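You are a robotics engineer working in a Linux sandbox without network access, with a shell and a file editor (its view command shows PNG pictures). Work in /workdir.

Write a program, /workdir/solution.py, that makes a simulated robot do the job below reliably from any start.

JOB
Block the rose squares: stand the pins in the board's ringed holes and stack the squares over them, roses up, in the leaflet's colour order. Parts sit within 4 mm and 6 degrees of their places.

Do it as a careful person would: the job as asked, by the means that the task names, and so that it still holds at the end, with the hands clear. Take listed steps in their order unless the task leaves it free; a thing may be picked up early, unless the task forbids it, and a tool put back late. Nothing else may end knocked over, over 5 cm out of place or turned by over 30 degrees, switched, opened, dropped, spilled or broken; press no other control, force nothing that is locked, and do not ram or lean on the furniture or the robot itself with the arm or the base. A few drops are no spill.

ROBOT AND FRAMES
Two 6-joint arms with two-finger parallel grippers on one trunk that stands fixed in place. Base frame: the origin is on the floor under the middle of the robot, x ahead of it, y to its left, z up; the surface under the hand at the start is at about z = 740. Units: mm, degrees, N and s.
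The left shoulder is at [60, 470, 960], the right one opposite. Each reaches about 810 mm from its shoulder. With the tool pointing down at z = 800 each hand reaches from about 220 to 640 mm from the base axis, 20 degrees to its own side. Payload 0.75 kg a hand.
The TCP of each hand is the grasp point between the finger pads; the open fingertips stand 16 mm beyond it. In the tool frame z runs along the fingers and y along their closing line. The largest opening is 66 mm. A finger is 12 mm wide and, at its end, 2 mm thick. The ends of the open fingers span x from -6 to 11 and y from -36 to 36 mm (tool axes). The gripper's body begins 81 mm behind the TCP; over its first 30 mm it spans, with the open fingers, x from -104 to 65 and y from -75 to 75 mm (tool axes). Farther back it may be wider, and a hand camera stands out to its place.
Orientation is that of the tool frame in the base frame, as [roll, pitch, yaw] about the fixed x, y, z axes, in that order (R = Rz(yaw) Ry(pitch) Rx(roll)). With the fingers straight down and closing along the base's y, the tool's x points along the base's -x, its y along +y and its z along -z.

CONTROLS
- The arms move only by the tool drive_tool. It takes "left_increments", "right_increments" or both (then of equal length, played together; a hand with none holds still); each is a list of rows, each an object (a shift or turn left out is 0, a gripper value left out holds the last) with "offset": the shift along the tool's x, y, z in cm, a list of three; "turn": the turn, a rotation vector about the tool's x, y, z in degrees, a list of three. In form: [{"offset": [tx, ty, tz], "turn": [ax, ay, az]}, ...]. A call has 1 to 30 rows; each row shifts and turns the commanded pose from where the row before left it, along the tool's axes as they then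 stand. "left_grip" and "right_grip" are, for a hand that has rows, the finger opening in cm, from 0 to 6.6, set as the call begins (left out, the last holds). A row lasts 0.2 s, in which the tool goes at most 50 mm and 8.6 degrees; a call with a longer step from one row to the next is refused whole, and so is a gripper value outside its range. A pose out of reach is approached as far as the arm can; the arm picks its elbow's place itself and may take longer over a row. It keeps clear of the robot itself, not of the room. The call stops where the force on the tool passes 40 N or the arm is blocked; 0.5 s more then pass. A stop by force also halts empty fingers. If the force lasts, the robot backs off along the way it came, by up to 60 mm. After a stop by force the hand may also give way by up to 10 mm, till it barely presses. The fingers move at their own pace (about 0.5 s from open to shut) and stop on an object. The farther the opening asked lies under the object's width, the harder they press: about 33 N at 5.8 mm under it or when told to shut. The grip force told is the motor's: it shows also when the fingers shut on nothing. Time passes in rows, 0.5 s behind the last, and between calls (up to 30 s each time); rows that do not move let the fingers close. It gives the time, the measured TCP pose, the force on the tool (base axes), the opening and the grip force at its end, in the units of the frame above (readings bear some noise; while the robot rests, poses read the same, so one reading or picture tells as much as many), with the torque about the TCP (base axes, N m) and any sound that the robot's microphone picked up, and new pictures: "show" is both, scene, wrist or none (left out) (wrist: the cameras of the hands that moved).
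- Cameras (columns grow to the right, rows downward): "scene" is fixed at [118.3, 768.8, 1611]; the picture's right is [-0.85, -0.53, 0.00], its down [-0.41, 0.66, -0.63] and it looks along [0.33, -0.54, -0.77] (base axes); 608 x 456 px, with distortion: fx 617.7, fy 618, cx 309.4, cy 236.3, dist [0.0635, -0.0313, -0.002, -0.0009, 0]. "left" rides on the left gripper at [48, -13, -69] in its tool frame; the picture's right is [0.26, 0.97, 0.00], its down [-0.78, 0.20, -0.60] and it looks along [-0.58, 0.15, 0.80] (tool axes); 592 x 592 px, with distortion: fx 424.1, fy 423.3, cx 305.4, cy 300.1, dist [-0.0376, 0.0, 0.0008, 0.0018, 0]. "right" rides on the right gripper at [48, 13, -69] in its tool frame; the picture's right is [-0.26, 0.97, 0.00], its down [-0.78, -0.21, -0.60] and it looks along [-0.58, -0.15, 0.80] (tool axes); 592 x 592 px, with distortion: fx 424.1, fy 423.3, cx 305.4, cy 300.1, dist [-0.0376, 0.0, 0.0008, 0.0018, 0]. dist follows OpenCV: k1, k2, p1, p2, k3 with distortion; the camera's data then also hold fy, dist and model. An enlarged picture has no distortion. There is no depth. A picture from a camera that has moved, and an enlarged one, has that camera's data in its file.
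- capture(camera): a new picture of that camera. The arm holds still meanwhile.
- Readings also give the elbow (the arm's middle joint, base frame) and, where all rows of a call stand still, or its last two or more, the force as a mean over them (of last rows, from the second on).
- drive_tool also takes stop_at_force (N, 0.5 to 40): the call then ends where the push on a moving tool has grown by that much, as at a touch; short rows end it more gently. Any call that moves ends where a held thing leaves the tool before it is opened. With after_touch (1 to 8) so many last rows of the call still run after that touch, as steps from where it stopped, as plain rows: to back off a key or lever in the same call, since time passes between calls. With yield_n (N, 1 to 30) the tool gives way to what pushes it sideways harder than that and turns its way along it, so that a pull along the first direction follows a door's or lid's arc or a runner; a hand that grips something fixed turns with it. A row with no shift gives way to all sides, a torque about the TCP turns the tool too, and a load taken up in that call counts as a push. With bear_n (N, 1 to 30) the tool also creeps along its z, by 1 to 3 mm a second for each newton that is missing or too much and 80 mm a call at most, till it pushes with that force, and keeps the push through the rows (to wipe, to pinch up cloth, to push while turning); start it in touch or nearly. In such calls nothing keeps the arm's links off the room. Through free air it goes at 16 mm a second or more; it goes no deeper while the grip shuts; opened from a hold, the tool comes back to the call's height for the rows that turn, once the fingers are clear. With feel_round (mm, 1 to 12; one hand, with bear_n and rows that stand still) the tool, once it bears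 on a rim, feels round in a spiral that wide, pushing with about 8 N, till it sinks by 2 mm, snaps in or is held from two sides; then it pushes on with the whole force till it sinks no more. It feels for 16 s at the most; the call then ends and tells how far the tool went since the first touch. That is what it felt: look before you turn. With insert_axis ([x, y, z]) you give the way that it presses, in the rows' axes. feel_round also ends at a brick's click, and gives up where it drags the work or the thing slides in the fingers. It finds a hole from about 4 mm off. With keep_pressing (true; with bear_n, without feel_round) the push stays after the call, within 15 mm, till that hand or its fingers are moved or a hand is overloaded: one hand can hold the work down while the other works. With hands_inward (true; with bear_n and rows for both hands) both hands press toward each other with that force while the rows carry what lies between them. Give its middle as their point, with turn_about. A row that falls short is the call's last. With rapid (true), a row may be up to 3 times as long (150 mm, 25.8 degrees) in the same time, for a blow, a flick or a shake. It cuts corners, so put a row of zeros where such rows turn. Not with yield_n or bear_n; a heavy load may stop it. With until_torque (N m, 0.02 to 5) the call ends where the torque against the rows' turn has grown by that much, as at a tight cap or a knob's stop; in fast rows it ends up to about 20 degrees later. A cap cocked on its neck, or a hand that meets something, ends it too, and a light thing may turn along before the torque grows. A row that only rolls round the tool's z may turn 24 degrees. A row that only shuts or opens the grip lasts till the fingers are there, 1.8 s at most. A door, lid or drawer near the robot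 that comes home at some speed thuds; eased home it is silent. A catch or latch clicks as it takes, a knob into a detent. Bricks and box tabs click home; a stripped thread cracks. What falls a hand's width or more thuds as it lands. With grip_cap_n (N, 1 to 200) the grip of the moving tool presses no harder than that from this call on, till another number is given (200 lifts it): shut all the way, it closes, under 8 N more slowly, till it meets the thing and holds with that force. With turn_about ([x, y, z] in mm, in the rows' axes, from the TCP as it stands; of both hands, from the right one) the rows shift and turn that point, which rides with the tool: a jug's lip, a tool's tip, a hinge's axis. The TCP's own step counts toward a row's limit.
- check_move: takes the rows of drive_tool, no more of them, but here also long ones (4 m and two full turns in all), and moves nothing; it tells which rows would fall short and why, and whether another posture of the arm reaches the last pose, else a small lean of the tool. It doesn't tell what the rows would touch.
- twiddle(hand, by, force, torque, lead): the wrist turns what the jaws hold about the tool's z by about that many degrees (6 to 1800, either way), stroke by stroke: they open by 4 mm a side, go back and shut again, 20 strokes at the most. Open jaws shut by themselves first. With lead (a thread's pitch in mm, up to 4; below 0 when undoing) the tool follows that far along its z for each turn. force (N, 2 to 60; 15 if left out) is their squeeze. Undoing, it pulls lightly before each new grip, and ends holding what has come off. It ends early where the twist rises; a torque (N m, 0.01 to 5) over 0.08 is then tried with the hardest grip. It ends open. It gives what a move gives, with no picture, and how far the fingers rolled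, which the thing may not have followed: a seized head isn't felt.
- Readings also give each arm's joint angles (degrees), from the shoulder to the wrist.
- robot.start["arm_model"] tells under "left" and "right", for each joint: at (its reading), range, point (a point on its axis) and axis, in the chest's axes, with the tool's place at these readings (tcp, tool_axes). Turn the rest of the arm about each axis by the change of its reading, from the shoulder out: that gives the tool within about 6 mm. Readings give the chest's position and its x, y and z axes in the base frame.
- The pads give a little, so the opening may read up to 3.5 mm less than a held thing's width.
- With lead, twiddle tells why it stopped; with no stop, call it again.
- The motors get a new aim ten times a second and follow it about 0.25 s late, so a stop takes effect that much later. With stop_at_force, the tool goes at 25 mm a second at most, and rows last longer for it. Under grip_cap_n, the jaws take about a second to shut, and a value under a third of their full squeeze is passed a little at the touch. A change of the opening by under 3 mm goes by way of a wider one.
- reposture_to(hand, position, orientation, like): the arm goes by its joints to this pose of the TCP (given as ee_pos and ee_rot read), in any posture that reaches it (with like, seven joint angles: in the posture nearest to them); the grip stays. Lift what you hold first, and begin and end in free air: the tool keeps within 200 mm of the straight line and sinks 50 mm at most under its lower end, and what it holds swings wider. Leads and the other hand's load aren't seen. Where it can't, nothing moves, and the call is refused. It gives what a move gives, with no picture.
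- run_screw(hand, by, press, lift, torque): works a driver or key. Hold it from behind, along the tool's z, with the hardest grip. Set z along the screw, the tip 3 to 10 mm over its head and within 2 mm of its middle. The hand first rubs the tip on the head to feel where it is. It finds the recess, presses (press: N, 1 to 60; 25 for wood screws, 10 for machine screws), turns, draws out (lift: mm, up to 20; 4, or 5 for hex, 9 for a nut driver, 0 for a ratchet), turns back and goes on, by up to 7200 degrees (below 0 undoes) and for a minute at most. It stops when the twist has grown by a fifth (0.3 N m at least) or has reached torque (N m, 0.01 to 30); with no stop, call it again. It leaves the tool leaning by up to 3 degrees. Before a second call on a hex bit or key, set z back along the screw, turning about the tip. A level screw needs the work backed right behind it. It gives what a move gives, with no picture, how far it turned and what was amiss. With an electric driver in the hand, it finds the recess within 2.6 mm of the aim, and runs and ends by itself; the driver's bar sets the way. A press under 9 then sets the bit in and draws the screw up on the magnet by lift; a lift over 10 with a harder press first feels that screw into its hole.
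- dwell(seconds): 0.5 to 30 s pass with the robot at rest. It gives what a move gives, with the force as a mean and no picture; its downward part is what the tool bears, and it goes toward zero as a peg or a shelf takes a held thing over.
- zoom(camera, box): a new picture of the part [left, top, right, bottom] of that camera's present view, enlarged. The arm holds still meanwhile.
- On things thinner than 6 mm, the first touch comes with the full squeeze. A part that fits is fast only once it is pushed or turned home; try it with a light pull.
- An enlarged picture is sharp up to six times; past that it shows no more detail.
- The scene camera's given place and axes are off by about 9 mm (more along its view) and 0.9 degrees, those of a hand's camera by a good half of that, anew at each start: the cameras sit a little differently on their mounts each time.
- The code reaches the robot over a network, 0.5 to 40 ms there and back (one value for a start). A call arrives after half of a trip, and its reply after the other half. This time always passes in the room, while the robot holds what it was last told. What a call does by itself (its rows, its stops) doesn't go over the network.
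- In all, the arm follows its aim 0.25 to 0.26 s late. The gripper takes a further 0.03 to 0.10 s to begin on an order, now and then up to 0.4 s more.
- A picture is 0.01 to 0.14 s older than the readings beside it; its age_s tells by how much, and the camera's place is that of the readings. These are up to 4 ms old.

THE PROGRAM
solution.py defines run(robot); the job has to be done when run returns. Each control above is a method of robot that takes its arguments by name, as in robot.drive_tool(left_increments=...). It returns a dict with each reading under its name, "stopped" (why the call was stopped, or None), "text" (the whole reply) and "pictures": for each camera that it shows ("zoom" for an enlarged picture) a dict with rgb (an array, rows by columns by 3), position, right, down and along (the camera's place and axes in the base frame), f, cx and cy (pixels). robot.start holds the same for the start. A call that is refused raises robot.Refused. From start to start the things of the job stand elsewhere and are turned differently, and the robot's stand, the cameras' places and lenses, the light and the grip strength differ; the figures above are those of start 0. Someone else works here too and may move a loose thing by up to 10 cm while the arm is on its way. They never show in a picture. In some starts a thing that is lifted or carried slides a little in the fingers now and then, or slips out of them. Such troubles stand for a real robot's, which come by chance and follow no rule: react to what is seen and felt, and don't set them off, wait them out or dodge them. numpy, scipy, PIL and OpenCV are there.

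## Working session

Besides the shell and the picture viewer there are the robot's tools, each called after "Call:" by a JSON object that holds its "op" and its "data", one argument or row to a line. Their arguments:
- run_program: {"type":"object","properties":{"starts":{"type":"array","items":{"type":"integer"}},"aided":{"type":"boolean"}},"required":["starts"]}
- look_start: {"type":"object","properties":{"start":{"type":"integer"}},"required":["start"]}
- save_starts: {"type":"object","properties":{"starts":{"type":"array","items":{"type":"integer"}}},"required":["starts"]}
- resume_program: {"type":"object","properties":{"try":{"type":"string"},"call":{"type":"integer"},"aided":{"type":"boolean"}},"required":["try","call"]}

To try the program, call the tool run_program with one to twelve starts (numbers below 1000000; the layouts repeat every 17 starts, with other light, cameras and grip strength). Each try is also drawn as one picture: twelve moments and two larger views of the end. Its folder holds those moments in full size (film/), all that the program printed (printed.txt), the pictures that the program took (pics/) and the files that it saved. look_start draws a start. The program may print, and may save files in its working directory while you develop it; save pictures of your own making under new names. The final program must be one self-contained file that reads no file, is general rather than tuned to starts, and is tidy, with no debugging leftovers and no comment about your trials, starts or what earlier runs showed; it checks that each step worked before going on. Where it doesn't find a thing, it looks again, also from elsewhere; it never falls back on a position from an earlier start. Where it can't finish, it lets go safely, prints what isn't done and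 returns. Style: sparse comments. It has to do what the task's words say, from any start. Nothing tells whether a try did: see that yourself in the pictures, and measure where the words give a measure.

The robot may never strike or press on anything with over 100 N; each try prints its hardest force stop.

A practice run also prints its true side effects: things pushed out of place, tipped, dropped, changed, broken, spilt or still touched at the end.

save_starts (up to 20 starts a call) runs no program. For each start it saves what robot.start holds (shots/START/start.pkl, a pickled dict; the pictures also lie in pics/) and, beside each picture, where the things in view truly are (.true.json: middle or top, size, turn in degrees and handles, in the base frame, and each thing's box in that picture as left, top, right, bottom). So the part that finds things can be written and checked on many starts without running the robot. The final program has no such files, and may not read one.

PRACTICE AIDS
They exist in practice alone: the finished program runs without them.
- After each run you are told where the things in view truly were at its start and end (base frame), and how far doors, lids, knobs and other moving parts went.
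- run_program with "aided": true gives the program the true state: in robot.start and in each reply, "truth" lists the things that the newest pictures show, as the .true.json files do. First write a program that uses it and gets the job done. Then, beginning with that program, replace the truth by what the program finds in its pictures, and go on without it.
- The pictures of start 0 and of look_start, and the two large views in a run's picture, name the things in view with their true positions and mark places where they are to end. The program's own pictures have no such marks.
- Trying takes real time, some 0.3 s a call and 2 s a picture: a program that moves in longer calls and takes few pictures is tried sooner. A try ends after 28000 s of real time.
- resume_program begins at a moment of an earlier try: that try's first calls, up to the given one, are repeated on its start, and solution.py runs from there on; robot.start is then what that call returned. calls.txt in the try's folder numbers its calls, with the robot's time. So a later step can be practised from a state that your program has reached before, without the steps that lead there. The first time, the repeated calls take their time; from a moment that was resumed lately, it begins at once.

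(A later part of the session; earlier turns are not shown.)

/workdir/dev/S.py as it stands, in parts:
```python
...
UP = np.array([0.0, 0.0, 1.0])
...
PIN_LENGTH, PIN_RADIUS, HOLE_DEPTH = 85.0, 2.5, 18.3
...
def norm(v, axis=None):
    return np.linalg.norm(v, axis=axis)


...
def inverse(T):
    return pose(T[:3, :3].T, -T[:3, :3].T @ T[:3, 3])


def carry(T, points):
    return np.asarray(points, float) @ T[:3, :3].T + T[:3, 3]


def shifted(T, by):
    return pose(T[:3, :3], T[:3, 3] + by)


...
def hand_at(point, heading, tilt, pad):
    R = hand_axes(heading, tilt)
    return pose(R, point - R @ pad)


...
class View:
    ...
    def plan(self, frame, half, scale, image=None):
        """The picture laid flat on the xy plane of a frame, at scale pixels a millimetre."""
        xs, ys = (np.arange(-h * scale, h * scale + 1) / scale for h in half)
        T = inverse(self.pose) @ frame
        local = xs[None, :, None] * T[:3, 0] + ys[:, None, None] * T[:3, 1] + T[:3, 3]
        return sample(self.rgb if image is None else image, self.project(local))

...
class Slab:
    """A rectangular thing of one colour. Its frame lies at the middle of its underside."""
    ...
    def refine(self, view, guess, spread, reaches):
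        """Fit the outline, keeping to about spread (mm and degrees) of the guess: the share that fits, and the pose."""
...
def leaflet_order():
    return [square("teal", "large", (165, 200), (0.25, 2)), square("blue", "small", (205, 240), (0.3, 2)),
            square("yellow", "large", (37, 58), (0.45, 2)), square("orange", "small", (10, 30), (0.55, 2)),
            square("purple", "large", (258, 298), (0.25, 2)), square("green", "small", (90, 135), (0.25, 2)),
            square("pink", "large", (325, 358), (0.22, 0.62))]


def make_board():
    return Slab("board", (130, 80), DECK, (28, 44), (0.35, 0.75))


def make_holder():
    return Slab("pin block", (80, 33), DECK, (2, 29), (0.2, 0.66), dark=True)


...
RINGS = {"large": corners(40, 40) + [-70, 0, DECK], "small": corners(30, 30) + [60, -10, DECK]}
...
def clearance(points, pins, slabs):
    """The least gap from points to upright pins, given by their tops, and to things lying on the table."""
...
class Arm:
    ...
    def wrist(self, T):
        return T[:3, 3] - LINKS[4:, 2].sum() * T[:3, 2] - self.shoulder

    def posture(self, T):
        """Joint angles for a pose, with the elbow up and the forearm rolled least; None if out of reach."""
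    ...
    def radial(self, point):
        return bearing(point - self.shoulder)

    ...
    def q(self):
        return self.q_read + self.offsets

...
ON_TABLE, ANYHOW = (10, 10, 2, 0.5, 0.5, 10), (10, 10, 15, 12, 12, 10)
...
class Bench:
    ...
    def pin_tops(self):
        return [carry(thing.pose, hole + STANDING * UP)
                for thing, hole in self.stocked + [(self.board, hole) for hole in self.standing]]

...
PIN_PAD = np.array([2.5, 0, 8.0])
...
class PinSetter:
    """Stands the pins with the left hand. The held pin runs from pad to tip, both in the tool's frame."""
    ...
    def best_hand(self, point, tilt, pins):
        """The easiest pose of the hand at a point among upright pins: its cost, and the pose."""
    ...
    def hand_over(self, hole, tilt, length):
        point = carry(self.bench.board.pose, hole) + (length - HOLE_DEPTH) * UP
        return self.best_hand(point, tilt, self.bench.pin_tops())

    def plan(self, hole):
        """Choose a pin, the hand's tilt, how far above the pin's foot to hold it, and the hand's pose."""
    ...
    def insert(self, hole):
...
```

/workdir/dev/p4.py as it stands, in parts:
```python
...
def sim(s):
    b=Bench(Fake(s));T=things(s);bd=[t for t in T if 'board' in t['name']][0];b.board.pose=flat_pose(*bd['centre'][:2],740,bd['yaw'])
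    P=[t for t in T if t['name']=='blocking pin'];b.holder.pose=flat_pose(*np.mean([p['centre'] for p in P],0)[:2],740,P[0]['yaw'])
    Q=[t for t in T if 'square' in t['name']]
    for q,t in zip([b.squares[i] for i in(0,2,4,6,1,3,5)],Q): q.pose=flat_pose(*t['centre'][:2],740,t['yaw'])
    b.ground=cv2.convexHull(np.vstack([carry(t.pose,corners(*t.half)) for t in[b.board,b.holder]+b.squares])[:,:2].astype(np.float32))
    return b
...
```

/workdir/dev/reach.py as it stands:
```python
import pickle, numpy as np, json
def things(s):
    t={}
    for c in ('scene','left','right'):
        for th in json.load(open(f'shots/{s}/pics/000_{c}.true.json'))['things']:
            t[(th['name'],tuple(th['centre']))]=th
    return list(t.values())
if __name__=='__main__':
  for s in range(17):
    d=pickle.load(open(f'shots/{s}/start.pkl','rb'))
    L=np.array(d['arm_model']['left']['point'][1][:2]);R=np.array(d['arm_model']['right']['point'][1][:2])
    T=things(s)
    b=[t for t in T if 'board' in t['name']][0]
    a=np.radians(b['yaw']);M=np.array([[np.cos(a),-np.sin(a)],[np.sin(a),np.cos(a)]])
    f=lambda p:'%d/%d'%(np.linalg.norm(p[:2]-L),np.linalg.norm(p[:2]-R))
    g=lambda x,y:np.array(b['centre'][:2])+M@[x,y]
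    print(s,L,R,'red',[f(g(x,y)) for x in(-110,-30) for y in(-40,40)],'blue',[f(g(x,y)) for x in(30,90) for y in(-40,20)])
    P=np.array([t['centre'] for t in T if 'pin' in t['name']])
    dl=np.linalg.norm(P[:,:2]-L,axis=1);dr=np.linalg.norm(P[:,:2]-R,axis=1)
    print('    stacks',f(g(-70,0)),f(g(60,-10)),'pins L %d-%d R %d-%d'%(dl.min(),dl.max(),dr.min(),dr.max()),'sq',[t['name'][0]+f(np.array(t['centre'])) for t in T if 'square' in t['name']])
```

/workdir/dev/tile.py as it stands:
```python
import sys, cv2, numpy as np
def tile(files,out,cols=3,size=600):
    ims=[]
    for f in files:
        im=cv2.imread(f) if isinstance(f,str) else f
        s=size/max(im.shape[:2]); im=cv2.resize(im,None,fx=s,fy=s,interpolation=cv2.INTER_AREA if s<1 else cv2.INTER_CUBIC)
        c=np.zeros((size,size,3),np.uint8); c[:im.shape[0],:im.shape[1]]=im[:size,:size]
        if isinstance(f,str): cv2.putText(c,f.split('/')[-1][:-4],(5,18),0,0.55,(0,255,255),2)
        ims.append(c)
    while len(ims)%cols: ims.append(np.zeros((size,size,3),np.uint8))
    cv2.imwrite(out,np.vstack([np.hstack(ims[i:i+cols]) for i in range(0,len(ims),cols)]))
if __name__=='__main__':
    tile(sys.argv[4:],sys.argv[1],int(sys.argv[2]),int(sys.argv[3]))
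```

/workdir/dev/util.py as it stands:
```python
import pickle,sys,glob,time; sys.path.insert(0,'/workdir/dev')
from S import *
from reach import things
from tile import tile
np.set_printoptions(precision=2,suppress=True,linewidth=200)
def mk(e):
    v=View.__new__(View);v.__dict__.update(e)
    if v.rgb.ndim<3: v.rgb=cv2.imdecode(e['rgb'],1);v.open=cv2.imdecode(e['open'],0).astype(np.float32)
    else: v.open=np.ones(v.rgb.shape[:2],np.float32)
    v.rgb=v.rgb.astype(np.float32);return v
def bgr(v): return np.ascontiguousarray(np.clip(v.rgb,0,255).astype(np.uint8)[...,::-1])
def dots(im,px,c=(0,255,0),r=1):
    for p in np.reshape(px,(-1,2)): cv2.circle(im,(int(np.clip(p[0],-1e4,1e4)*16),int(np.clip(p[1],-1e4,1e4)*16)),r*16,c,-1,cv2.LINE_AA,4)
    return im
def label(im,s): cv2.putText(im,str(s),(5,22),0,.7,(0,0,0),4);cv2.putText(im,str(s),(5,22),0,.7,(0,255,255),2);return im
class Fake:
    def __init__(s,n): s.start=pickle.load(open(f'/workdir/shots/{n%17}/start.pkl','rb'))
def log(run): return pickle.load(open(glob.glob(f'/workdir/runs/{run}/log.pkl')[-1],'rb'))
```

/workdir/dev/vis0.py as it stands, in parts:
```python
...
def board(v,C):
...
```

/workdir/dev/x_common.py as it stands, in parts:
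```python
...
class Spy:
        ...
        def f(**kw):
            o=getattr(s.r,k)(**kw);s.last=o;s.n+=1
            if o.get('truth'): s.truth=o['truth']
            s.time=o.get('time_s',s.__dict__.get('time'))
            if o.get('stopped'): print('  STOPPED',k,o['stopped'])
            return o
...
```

View /workdir/dev/t.png

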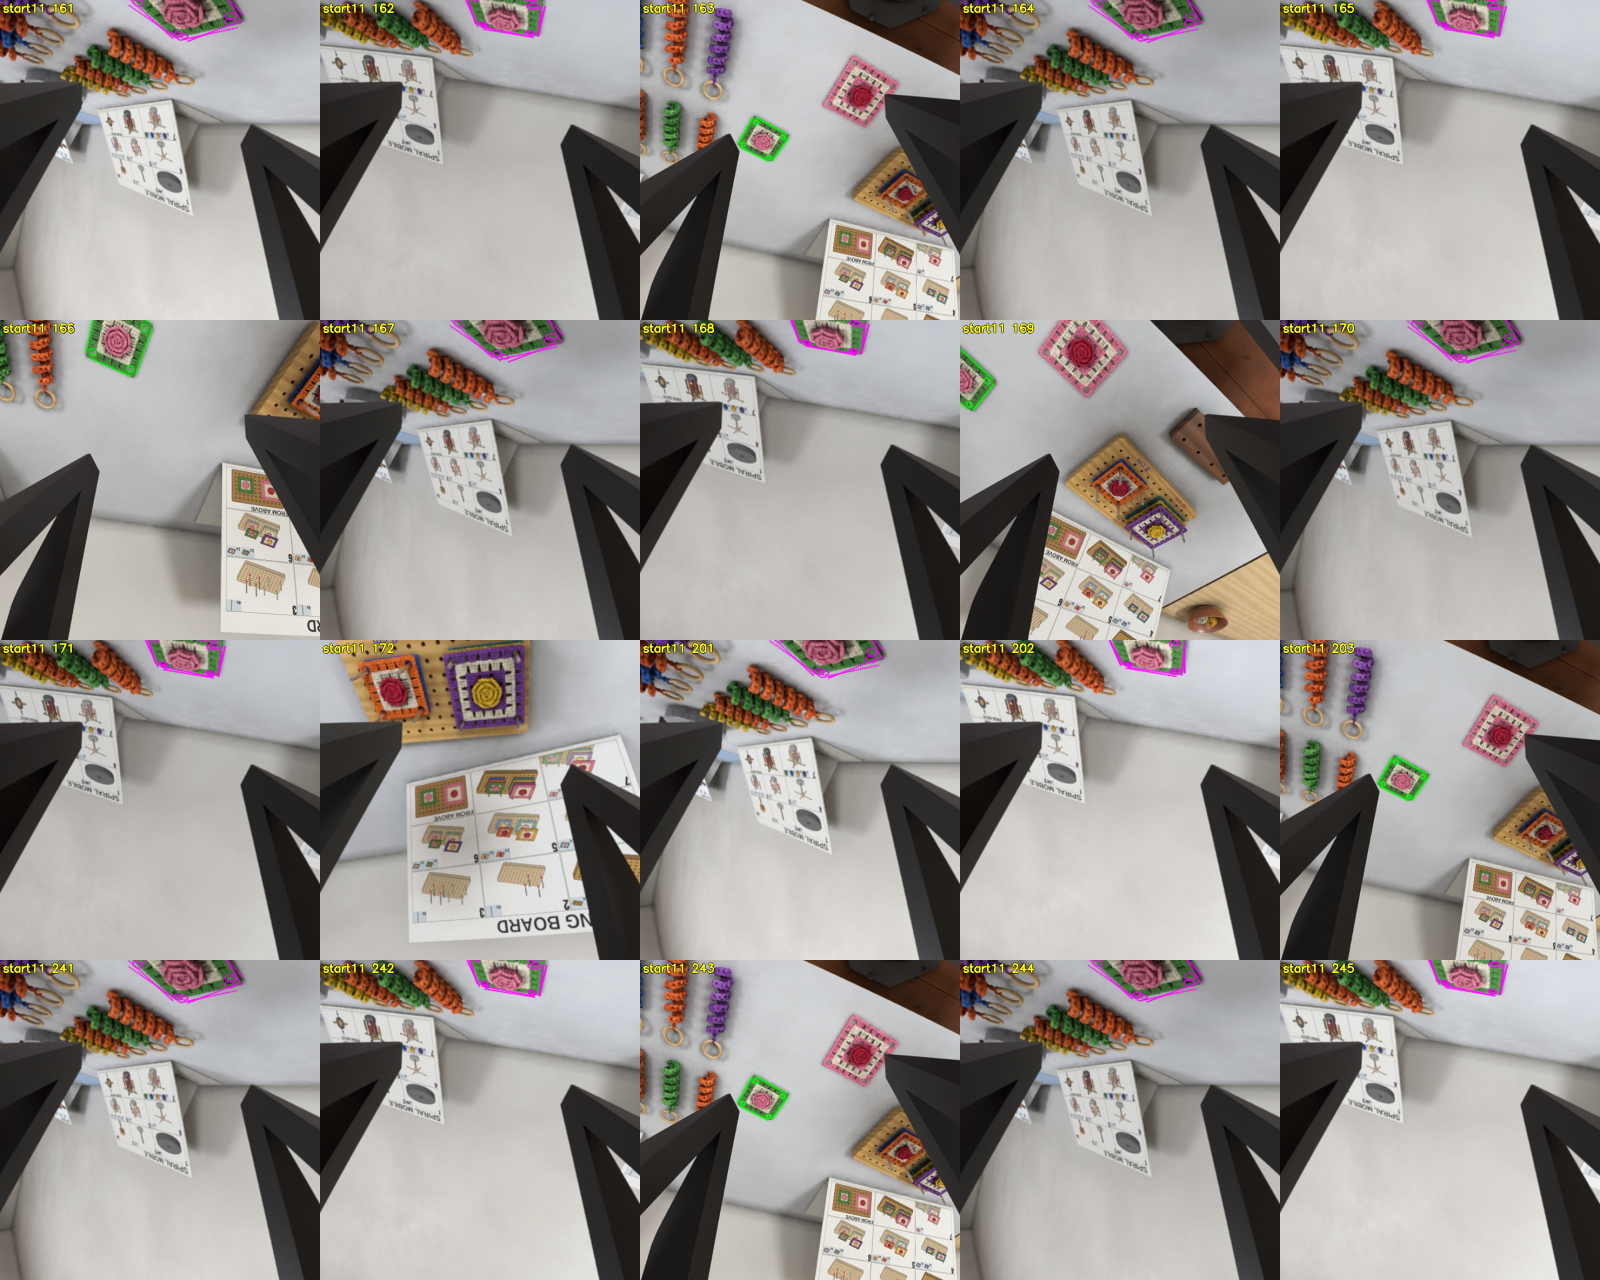

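```bash
cd /workdir; cat > dev/v12.py <<'E'
from util import *
ims=[]
for run,i,name in eval(sys.argv[1]):
    e=log(run)[i];v=mk(e);q={s.name.split()[0]:s for s in leaflet_order()+[make_holder(),make_board()]}[name]
    g=[f for f in e['fits'] if f[0]==q.name][0][1]
    rec=[]
    _e=Slab.edges
    def edges(self,*a):
        r=_e(self,*a);rec.append((a,r));return r
    Slab.edges=edges;s,T=q.refine(v,g,ON_TABLE,(8,4,2));Slab.edges=_e
    a,(pts,nrm,pl,seen)=rec[-1];print(run,i,name,round(s,2),len(pts),seen,'colour',a[3],'dist',norm(v.eye-g[:3,3]).round())
    im=np.clip(v.plan(T if T is not None else g,(90,90),2.5),0,255).astype(np.uint8)[...,::-1].copy()
    dots(im,(carry(inverse(T if T is not None else g),pl)[:,:2]+90)*2.5);ims.append(im)
tile(ims,'dev/t.png',4,400)
E
python3 dev/v12.py "[('020_start11',17,'orange'),('020_start11',18,'orange'),('020_start11',13,'yellow'),('020_start11',14,'yellow'),('020_start11',17,'teal'),('020_start11',17,'pin'),('020_start11',21,'pin'),('020_start11',20,'orange')]"; tail -5 runs/020_start2/calls.txt; cat dev/p4.py
```

```text
020_start11 17 orange 0.5 123 168 colour [ 0.68 -1.05] dist 464.0
020_start11 18 orange 0.48 139 168 colour [ 0.68 -1.09] dist 449.0
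020_start11 13 yellow 0.5 156 168 colour [ 0.25 -1.12] dist 506.0
020_start11 14 yellow 0.65 122 141 colour [ 0.26 -1.27] dist 461.0
020_start11 17 teal 0.72 95 103 colour [-0.82  0.44] dist 418.0
020_start11 17 pin 0.0 26 30 colour [ 0.29 -0.39] dist 429.0
020_start11 21 pin 0.0 67 76 colour [ 0.26 -0.32] dist 417.0
020_start11 20 orange 0.56 49 80 colour [ 0.74 -0.95] dist 401.0
401 491.6 s dwell
402 491.6 s capture
403 493.9 s reposture_to
404 494.9 s dwell
405 494.9 s capture
from util import *
def sim(s):
    b=Bench(Fake(s));T=things(s);bd=[t for t in T if 'board' in t['name']][0];b.board.pose=flat_pose(*bd['centre'][:2],740,bd['yaw'])
    P=[t for t in T if t['name']=='blocking pin'];b.holder.pose=flat_pose(*np.mean([p['centre'] for p in P],0)[:2],740,P[0]['yaw'])
    Q=[t for t in T if 'square' in t['name']]
    for q,t in zip([b.squares[i] for i in(0,2,4,6,1,3,5)],Q): q.pose=flat_pose(*t['centre'][:2],740,t['yaw'])
    b.ground=cv2.convexHull(np.vstack([carry(t.pose,corners(*t.half)) for t in[b.board,b.holder]+b.squares])[:,:2].astype(np.float32))
    return b
if __name__=='__main__':
  for s in eval(sys.argv[1]):
    b=sim(s);b.stocked=[];b.standing=list(np.vstack(list(RINGS.values())));S=Stacker(b);o=['%2d'%s];t0=time.time()
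    def shift(arm,q,goal):
        c,h,t=S.passing(arm,q.pose,goal);o.append('[%s %s>%d,%d t%.0f c%.0f]'%(arm.side[0],q.name[:2],*goal[:2,3],180-lean_of(h[:3,2]),c));q.pose=goal
    S.shift=shift
    try:
        for q in b.squares:
            ways=S.placings(q)
            for _ in range(4):
                cost,_,way=S.plan(q.pose,ways)
                if cost<ways[0][0]+8: break
                S.bring_near(q,ways)
            o.append('%s t%d f%.0f c%.0f'%(q.name[:2],way[1],way[3],cost));S.stacks[q.size].append(q)
    except Trouble as e: o.append(str(e))
    print(' '.join(o),'%.0fs'%(time.time()-t0),flush=True)
```

View /workdir/dev/t.png

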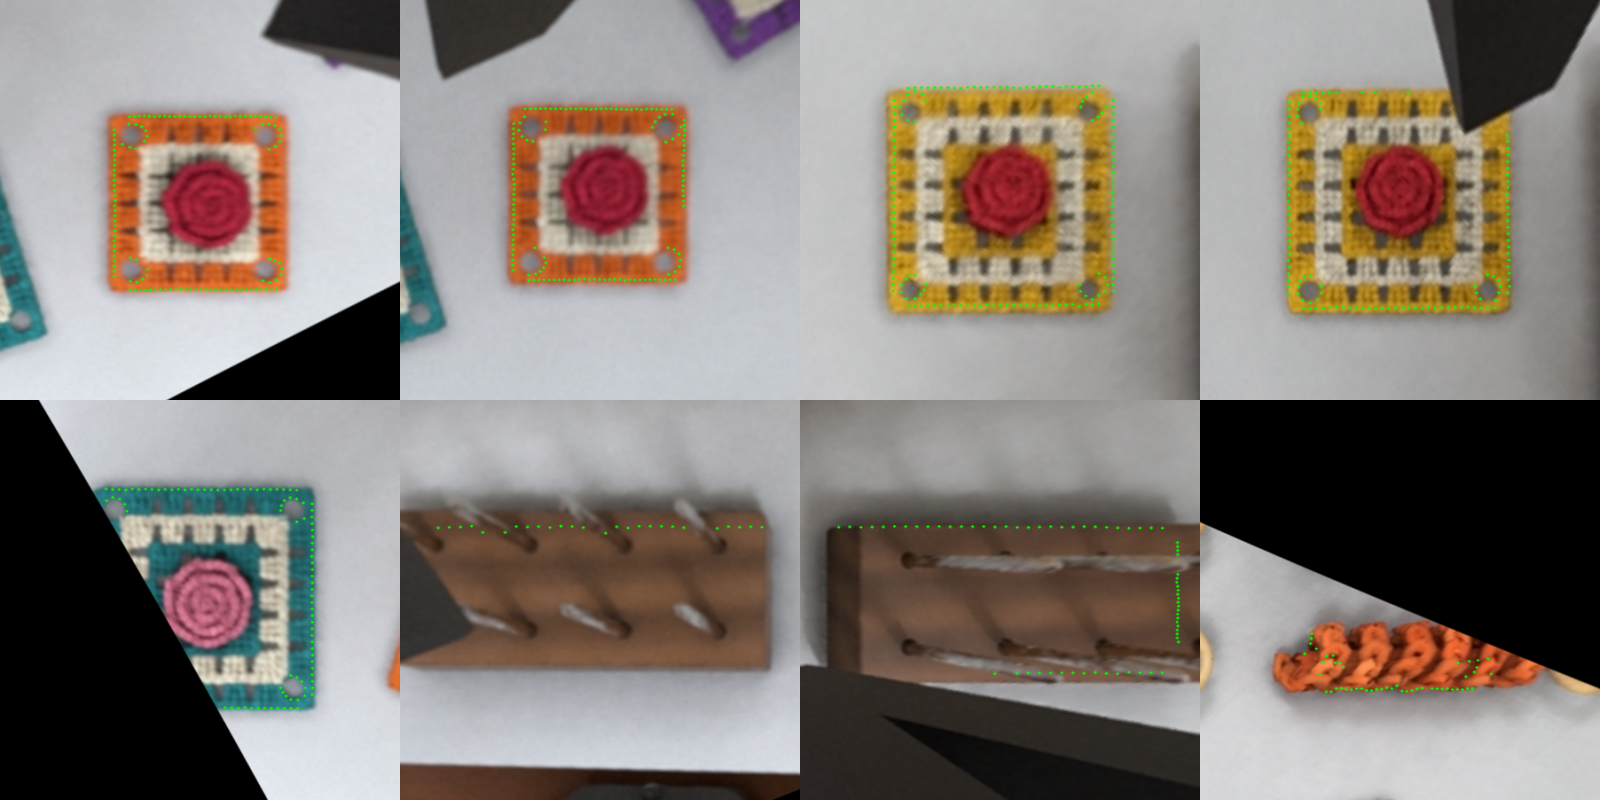

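```bash
cd /workdir; cat > dev/p5.py <<'E'
from p4 import *
for s in eval(sys.argv[1]):
    b=sim(s)
    if len(sys.argv)>2:
        e=log(sys.argv[2])[-9];b.board.pose=e['board'];b.holder.pose=e['holder'];print(e['board'][:3,3],e['holder'][:3,3])
    p=PinSetter(b);o=['%2d'%s];t0=time.time()
    for k in RINGS:
        for hole in sorted(RINGS[k],key=lambda h:-norm(carry(b.board.pose,h)-b.left.shoulder)):
            d=norm((carry(b.board.pose,hole)-b.left.shoulder)[:2])
            try:
                i,tilt,length,T=p.plan(hole);c,H=p.hand_over(hole,tilt,length);b.stocked.pop(i)
                o.append('%d t%d c%.0f p%.0f w%.0f|'%(d,tilt,c,b.left.posture(H)[4],norm(b.left.wrist(H))))
            except Trouble as e: o.append('%d FAIL|'%d)
            b.standing.append(hole)
    print(' '.join(o),'%.0fs'%(time.time()-t0),flush=True)
E
python3 dev/p5.py "[6]" 020_start6; python3 dev/p5.py "range(17)"; python3 - <<'E'
import sys; sys.path.insert(0,'/workdir/dev')
from util import *
f=Fake(6);print(f.start['arm_model']['left']['range'])
E
```

```text
[631.09 101.06 740.01] [409.65  31.88 737.13]
 6 696 t40 c1 p30 w565| 658 t32 c0 p37 w552| 629 t24 c0 p46 w550| 587 t20 c0 p45 w522| 750 FAIL| 713 t44 c1 p26 w571| 706 t44 c0 p24 w564| 666 t32 c0 p39 w560| 1s
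 0 677 t36 c0 p34 w558| 639 t24 c1 p48 w560| 610 t20 c0 p50 w545| 568 t20 c0 p42 w503| 550 t20 c0 p39 w485| 516 t20 c0 p35 w451| 503 t20 c0 p33 w438| 466 t20 c0 p29 w401| 0s
 1 601 t20 c0 p48 w535| 566 t20 c0 p42 w501| 532 t20 c0 p37 w467| 493 t20 c0 p32 w428| 652 t28 c0 p44 w559| 616 t20 c0 p51 w550| 607 t20 c0 p49 w541| 568 t20 c0 p42 w502| 1s
 2 602 t20 c0 p48 w537| 560 t20 c0 p41 w495| 538 t20 c0 p38 w473| 491 t20 c0 p32 w426| 663 t32 c0 p38 w557| 623 t24 c0 p45 w543| 621 t20 c0 p52 w556| 578 t20 c0 p44 w513| 0s
 3 597 t20 c0 p47 w532| 547 t20 c0 p39 w482| 540 t20 c0 p38 w475| 484 t20 c0 p31 w420| 680 t36 c0 p34 w561| 649 t28 c0 p43 w556| 631 t24 c0 p47 w552| 597 t20 c0 p47 w532| 1s
 4 615 t20 c0 p51 w550| 578 t20 c0 p44 w513| 548 t20 c0 p39 w483| 506 t20 c0 p33 w441| 669 t32 c1 p40 w563| 631 t24 c0 p47 w552| 624 t24 c0 p45 w545| 584 t20 c0 p45 w519| 1s
 5 641 t24 c1 p49 w562| 616 t20 c0 p51 w551| 567 t20 c0 p42 w502| 539 t20 c0 p38 w474| 676 t36 c0 p33 w558| 647 t28 c0 p43 w554| 626 t24 c0 p46 w547| 594 t20 c0 p47 w529| 1s
 6 701 t40 c1 p31 w570| 663 t32 c0 p39 w557| 634 t24 c0 p47 w555| 592 t20 c0 p46 w527| 755 FAIL| 718 t48 c0 p19 w566| 710 t44 c1 p25 w568| 670 t36 c0 p32 w551| 1s
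 7 602 t20 c0 p48 w537| 565 t20 c0 p42 w500| 535 t20 c0 p37 w470| 493 t20 c0 p32 w428| 543 t20 c0 p38 w478| 527 t20 c0 p36 w462| 486 t20 c0 p31 w422| 468 t20 c0 p29 w404| 0s
 8 605 t20 c0 p49 w539| 571 t20 c0 p43 w505| 536 t20 c0 p37 w471| 497 t20 c0 p32 w433| 655 t28 c1 p44 w562| 619 t20 c0 p52 w554| 610 t20 c0 p50 w544| 571 t20 c0 p43 w506| 0s
 9 551 t20 c0 p40 w486| 513 t20 c0 p34 w448| 485 t20 c0 p31 w421| 441 t20 c0 p26 w377| 609 t20 c0 p49 w543| 569 t20 c0 p42 w504| 566 t20 c0 p42 w501| 524 t20 c0 p36 w459| 0s
10 554 t20 c0 p40 w489| 516 t20 c0 p35 w451| 488 t20 c0 p31 w423| 444 t20 c0 p27 w380| 610 t20 c0 p50 w545| 572 t20 c0 p43 w507| 568 t20 c0 p42 w503| 526 t20 c0 p36 w461| 0s
11 602 t20 c0 p48 w536| 573 t20 c0 p43 w508| 530 t20 c0 p37 w465| 497 t20 c0 p32 w432| 644 t28 c0 p42 w551| 612 t20 c0 p50 w546| 596 t20 c0 p47 w531| 561 t20 c0 p41 w496| 1s
12 575 t20 c0 p43 w510| 542 t20 c0 p38 w477| 506 t20 c0 p33 w441| 468 t20 c0 p29 w404| 625 t24 c0 p45 w545| 589 t20 c0 p46 w524| 579 t20 c0 p44 w514| 541 t20 c0 p38 w476| 0s
13 593 t20 c0 p46 w528| 558 t20 c0 p41 w493| 525 t20 c0 p36 w460| 485 t20 c0 p31 w421| 645 t28 c0 p42 w552| 608 t20 c0 p49 w543| 600 t20 c0 p48 w534| 560 t20 c0 p41 w495| 0s
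14 648 t28 c0 p43 w555| 609 t20 c0 p49 w544| 582 t20 c0 p44 w516| 538 t20 c0 p38 w473| 704 t40 c2 p32 w573| 666 t32 c0 p39 w559| 660 t32 c0 p38 w554| 619 t20 c0 p52 w554| 1s
15 715 t44 c2 p27 w573| 693 t40 c0 p29 w562| 641 t28 c0 p41 w548| 615 t20 c0 p51 w550| 747 FAIL| 720 t48 c0 p20 w568| 695 t40 c0 p29 w564| 666 t32 c0 p39 w559| 1s
16 626 t24 c0 p46 w547| 576 t20 c0 p43 w511| 568 t20 c0 p42 w503| 513 t20 c0 p34 w448| 698 t40 c1 p30 w567| 661 t32 c0 p38 w555| 653 t32 c0 p36 w547| 614 t20 c0 p50 w548| 0s
[[-175.0, 175.0], [-104.0, 70.0], [0.0, 0.0], [2.0, 178.0], [-175.0, 175.0], [-105.0, 126.0], [-175.0, 175.0]]
```

```bash
cd /workdir; cat > dev/p6.py <<'E'
from p4 import *
b=sim(6);p=PinSetter(b);a=b.left
hole=sorted(RINGS['small'],key=lambda h:-norm(carry(b.board.pose,h)-a.shoulder))[0]
tops=b.pin_tops()
for tilt in range(44,70,4):
    length=min(73,41/np.sin(np.radians(tilt)));pt=carry(b.board.pose,hole)+(length-HOLE_DEPTH)*UP
    T=hand_at(pt,a.radial(pt),tilt,PIN_PAD)
    print(tilt,round(length),a.posture(T),norm(a.wrist(T)).round(),a.posture(shifted(T,85*UP)),p.hand_over(hole,tilt,length)[0],clearance(carry(T,p.shell),[],[b.board]))
    for i in (0,3,4,7):
        pt=tops[i]-(PIN_LENGTH-length)*UP;T=hand_at(pt,a.radial(pt),tilt,PIN_PAD)
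        print('    ',i,norm((pt-a.shoulder)[:2]).round(),a.posture(T),a.posture(shifted(T,85*UP)),p.best_hand(pt,tilt,tops[:i]+tops[i+1:])[0])
E
python3 dev/p6.py
```

```text
44 59 None 613.0 None inf 20.0
     0 503.0 [ 49.3   26.52 118.27  -0.    -8.79   0.  ] [ 49.3   14.28 116.1   -0.     5.62   0.  ] 4.7579590938572975
     3 557.0 [ 48.88  32.91 105.03  -0.    -1.94   0.  ] [ 48.88  22.31 102.94  -0.    10.74   0.  ] 9.82238331701686
     4 568.0 [ 54.24  34.4  101.95   0.    -0.35  -0.  ] [54.24 24.12 99.87 -0.   12.01  0.  ] 5.740163865881101
     7 622.0 [53.44 41.81 86.76 -0.    7.43  0.  ] [53.44 32.8  84.6  -0.   18.6   0.  ] 13.411135687789645
48 55 None 603.0 None inf 20.0
     0 503.0 [ 49.3   27.74 120.55  -0.   -16.3   -0.  ] [ 49.3   14.66 119.15  -0.    -1.8    0.  ] 6.259139600731267
     3 557.0 [ 48.88  33.69 107.56  -0.    -9.25   0.  ] [ 48.88  22.38 106.22  -0.     3.4    0.  ] 11.447127387942981
     4 568.0 [ 54.24  35.09 104.54  -0.    -7.64   0.  ] [ 54.24  24.11 103.21  -0.     4.68   0.  ] 6.405941508704311
     7 622.0 [53.44 42.07 89.77  0.    0.16 -0.  ] [53.44 32.41 88.4  -0.   11.19  0.  ] 22.57633708580335
52 52 None 594.0 [37.74 63.14 32.32 -0.   32.54  0.  ] inf 20.0
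     0 503.0 [ 49.3   29.24 122.5   -0.   -23.74   0.  ] [ 49.3   15.34 121.87  -0.    -9.22   0.  ] 7.74823762830159
     3 557.0 [ 48.88  34.74 109.72  -0.   -16.46   0.  ] [ 48.88  22.74 109.13  -0.    -3.87   0.  ] 12.55712523362642
     4 568.0 [ 54.24  36.05 106.76  -0.   -14.81   0.  ] [ 54.24  24.4  106.18  -0.    -2.58   0.  ] 7.020125282479362
     7 622.0 [53.44 42.61 92.33 -0.   -6.94 -0.  ] [53.44 32.33 91.74 -0.    3.92  0.  ] 26.252913282832516
56 49 None 586.0 [37.74 60.27 40.77 -0.   22.96 -0.  ] inf 20.0
     0 503.0 [ 49.3   31.03 124.09  -0.   -31.12  -0.  ] [ 49.3   16.35 124.28  -0.   -16.63  -0.  ] 8.265640112237335
     3 557.0 [ 48.88  36.06 111.51  -0.   -23.56   0.  ] [ 48.88  23.4  111.68  -0.   -11.08  -0.  ] 13.465721821923616
     4 568.0 [ 54.24  37.28 108.6   -0.   -21.88   0.  ] [ 54.24  24.99 108.78  -0.    -9.77   0.  ] 7.567942727968327
     7 622.0 [ 53.44  43.42  94.47  -0.   -13.9    0.  ] [53.44 32.57 94.65 -0.   -3.21  0.  ] 26.919379996439933
60 47 None 580.0 [37.74 58.75 46.61 -0.   14.64  0.  ] inf 15.782159740806264
     0 503.0 [ 49.3   33.08 125.33  -0.   -38.41  -0.  ] [ 49.3   17.7  126.35  -0.   -24.05  -0.  ] 10.681323644511144
     3 557.0 [ 48.88  37.63 112.93  -0.   -30.56  -0.  ] [ 48.88  24.36 113.88  -0.   -18.25  -0.  ] 14.346646960621076
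     4 568.0 [ 54.24  38.76 110.07  -0.   -28.83   0.  ] [ 54.24  25.87 111.02  -0.   -16.89   0.  ] 8.045125299347951
     7 622.0 [ 53.44  44.51  96.2   -0.   -20.7   -0.  ] [ 53.44  33.1   97.13  -0.   -10.23  -0.  ] 27.539142153065626
64 46 None 574.0 [37.74 58.02 50.97  0.    7.01 -0.  ] inf 7.110537455210078
     0 503.0 [ 49.3   35.38 126.19  -0.   -45.57   0.  ] [ 49.3   19.37 128.08  -0.   -31.45   0.  ] 12.114989367446075
     3 557.0 [ 48.88  39.45 113.98  -0.   -37.42   0.  ] [ 48.88  25.62 115.72  -0.   -25.34   0.  ] 32.99803427707691
     4 568.0 [ 54.24  40.48 111.16  -0.   -35.64  -0.  ] [ 54.24  27.05 112.89  -0.   -23.94  -0.  ] 27.96189121893964
     7 622.0 [ 53.44  45.84  97.51  -0.   -27.35   0.  ] [ 53.44  33.93  99.21  -0.   -17.14   0.  ] 27.89087540391747
68 44 None 571.0 [37.74 57.86 54.26  0.   -0.12 -0.  ] inf -1.1333551328035583
     0 503.0 [ 49.3   37.9  126.68  -0.   -52.59   0.  ] [ 49.3   21.35 129.45  -0.   -38.8    0.  ] 13.517088863016363
     3 557.0 [ 48.88  41.48 114.64  -0.   -44.12   0.  ] [ 48.88  27.17 117.2   -0.   -32.36   0.  ] 33.98758509889845
     4 568.0 [ 54.24  42.43 111.86  -0.   -42.29  -0.  ] [ 54.24  28.51 114.39  -0.   -30.9   -0.  ] 29.197438515382704
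     7 622.0 [ 53.44  47.41  98.4   -0.   -33.81  -0.  ] [ 53.44  35.03 100.87  -0.   -23.91   0.  ] 32.41102225073409
```

```bash
cd /workdir; python3 - <<'E'
import sys; sys.path.insert(0,'/workdir/dev')
from util import *
ims=[cv2.imread(f'runs/020_start{s}/film/{sorted(__import__("os").listdir(f"runs/020_start{s}/film"))[k]}') for s,k in((2,11),(8,10),(6,6),(11,11))]
print([i.shape for i in ims]);tile(ims,'dev/t.png',2,760)
names={}
for s in range(17):
    for t in things(s):
        if t['foot_top_z'][1]>800 and 'pin' not in t['name']: names.setdefault(t['name'],[]).append((s,[int(x) for x in t['centre']],t['foot_top_z'][1]))
for k,v in names.items(): print(k,v[:6])
E
```

```text
[(400, 640, 3), (400, 640, 3), (400, 640, 3), (400, 640, 3)]
```

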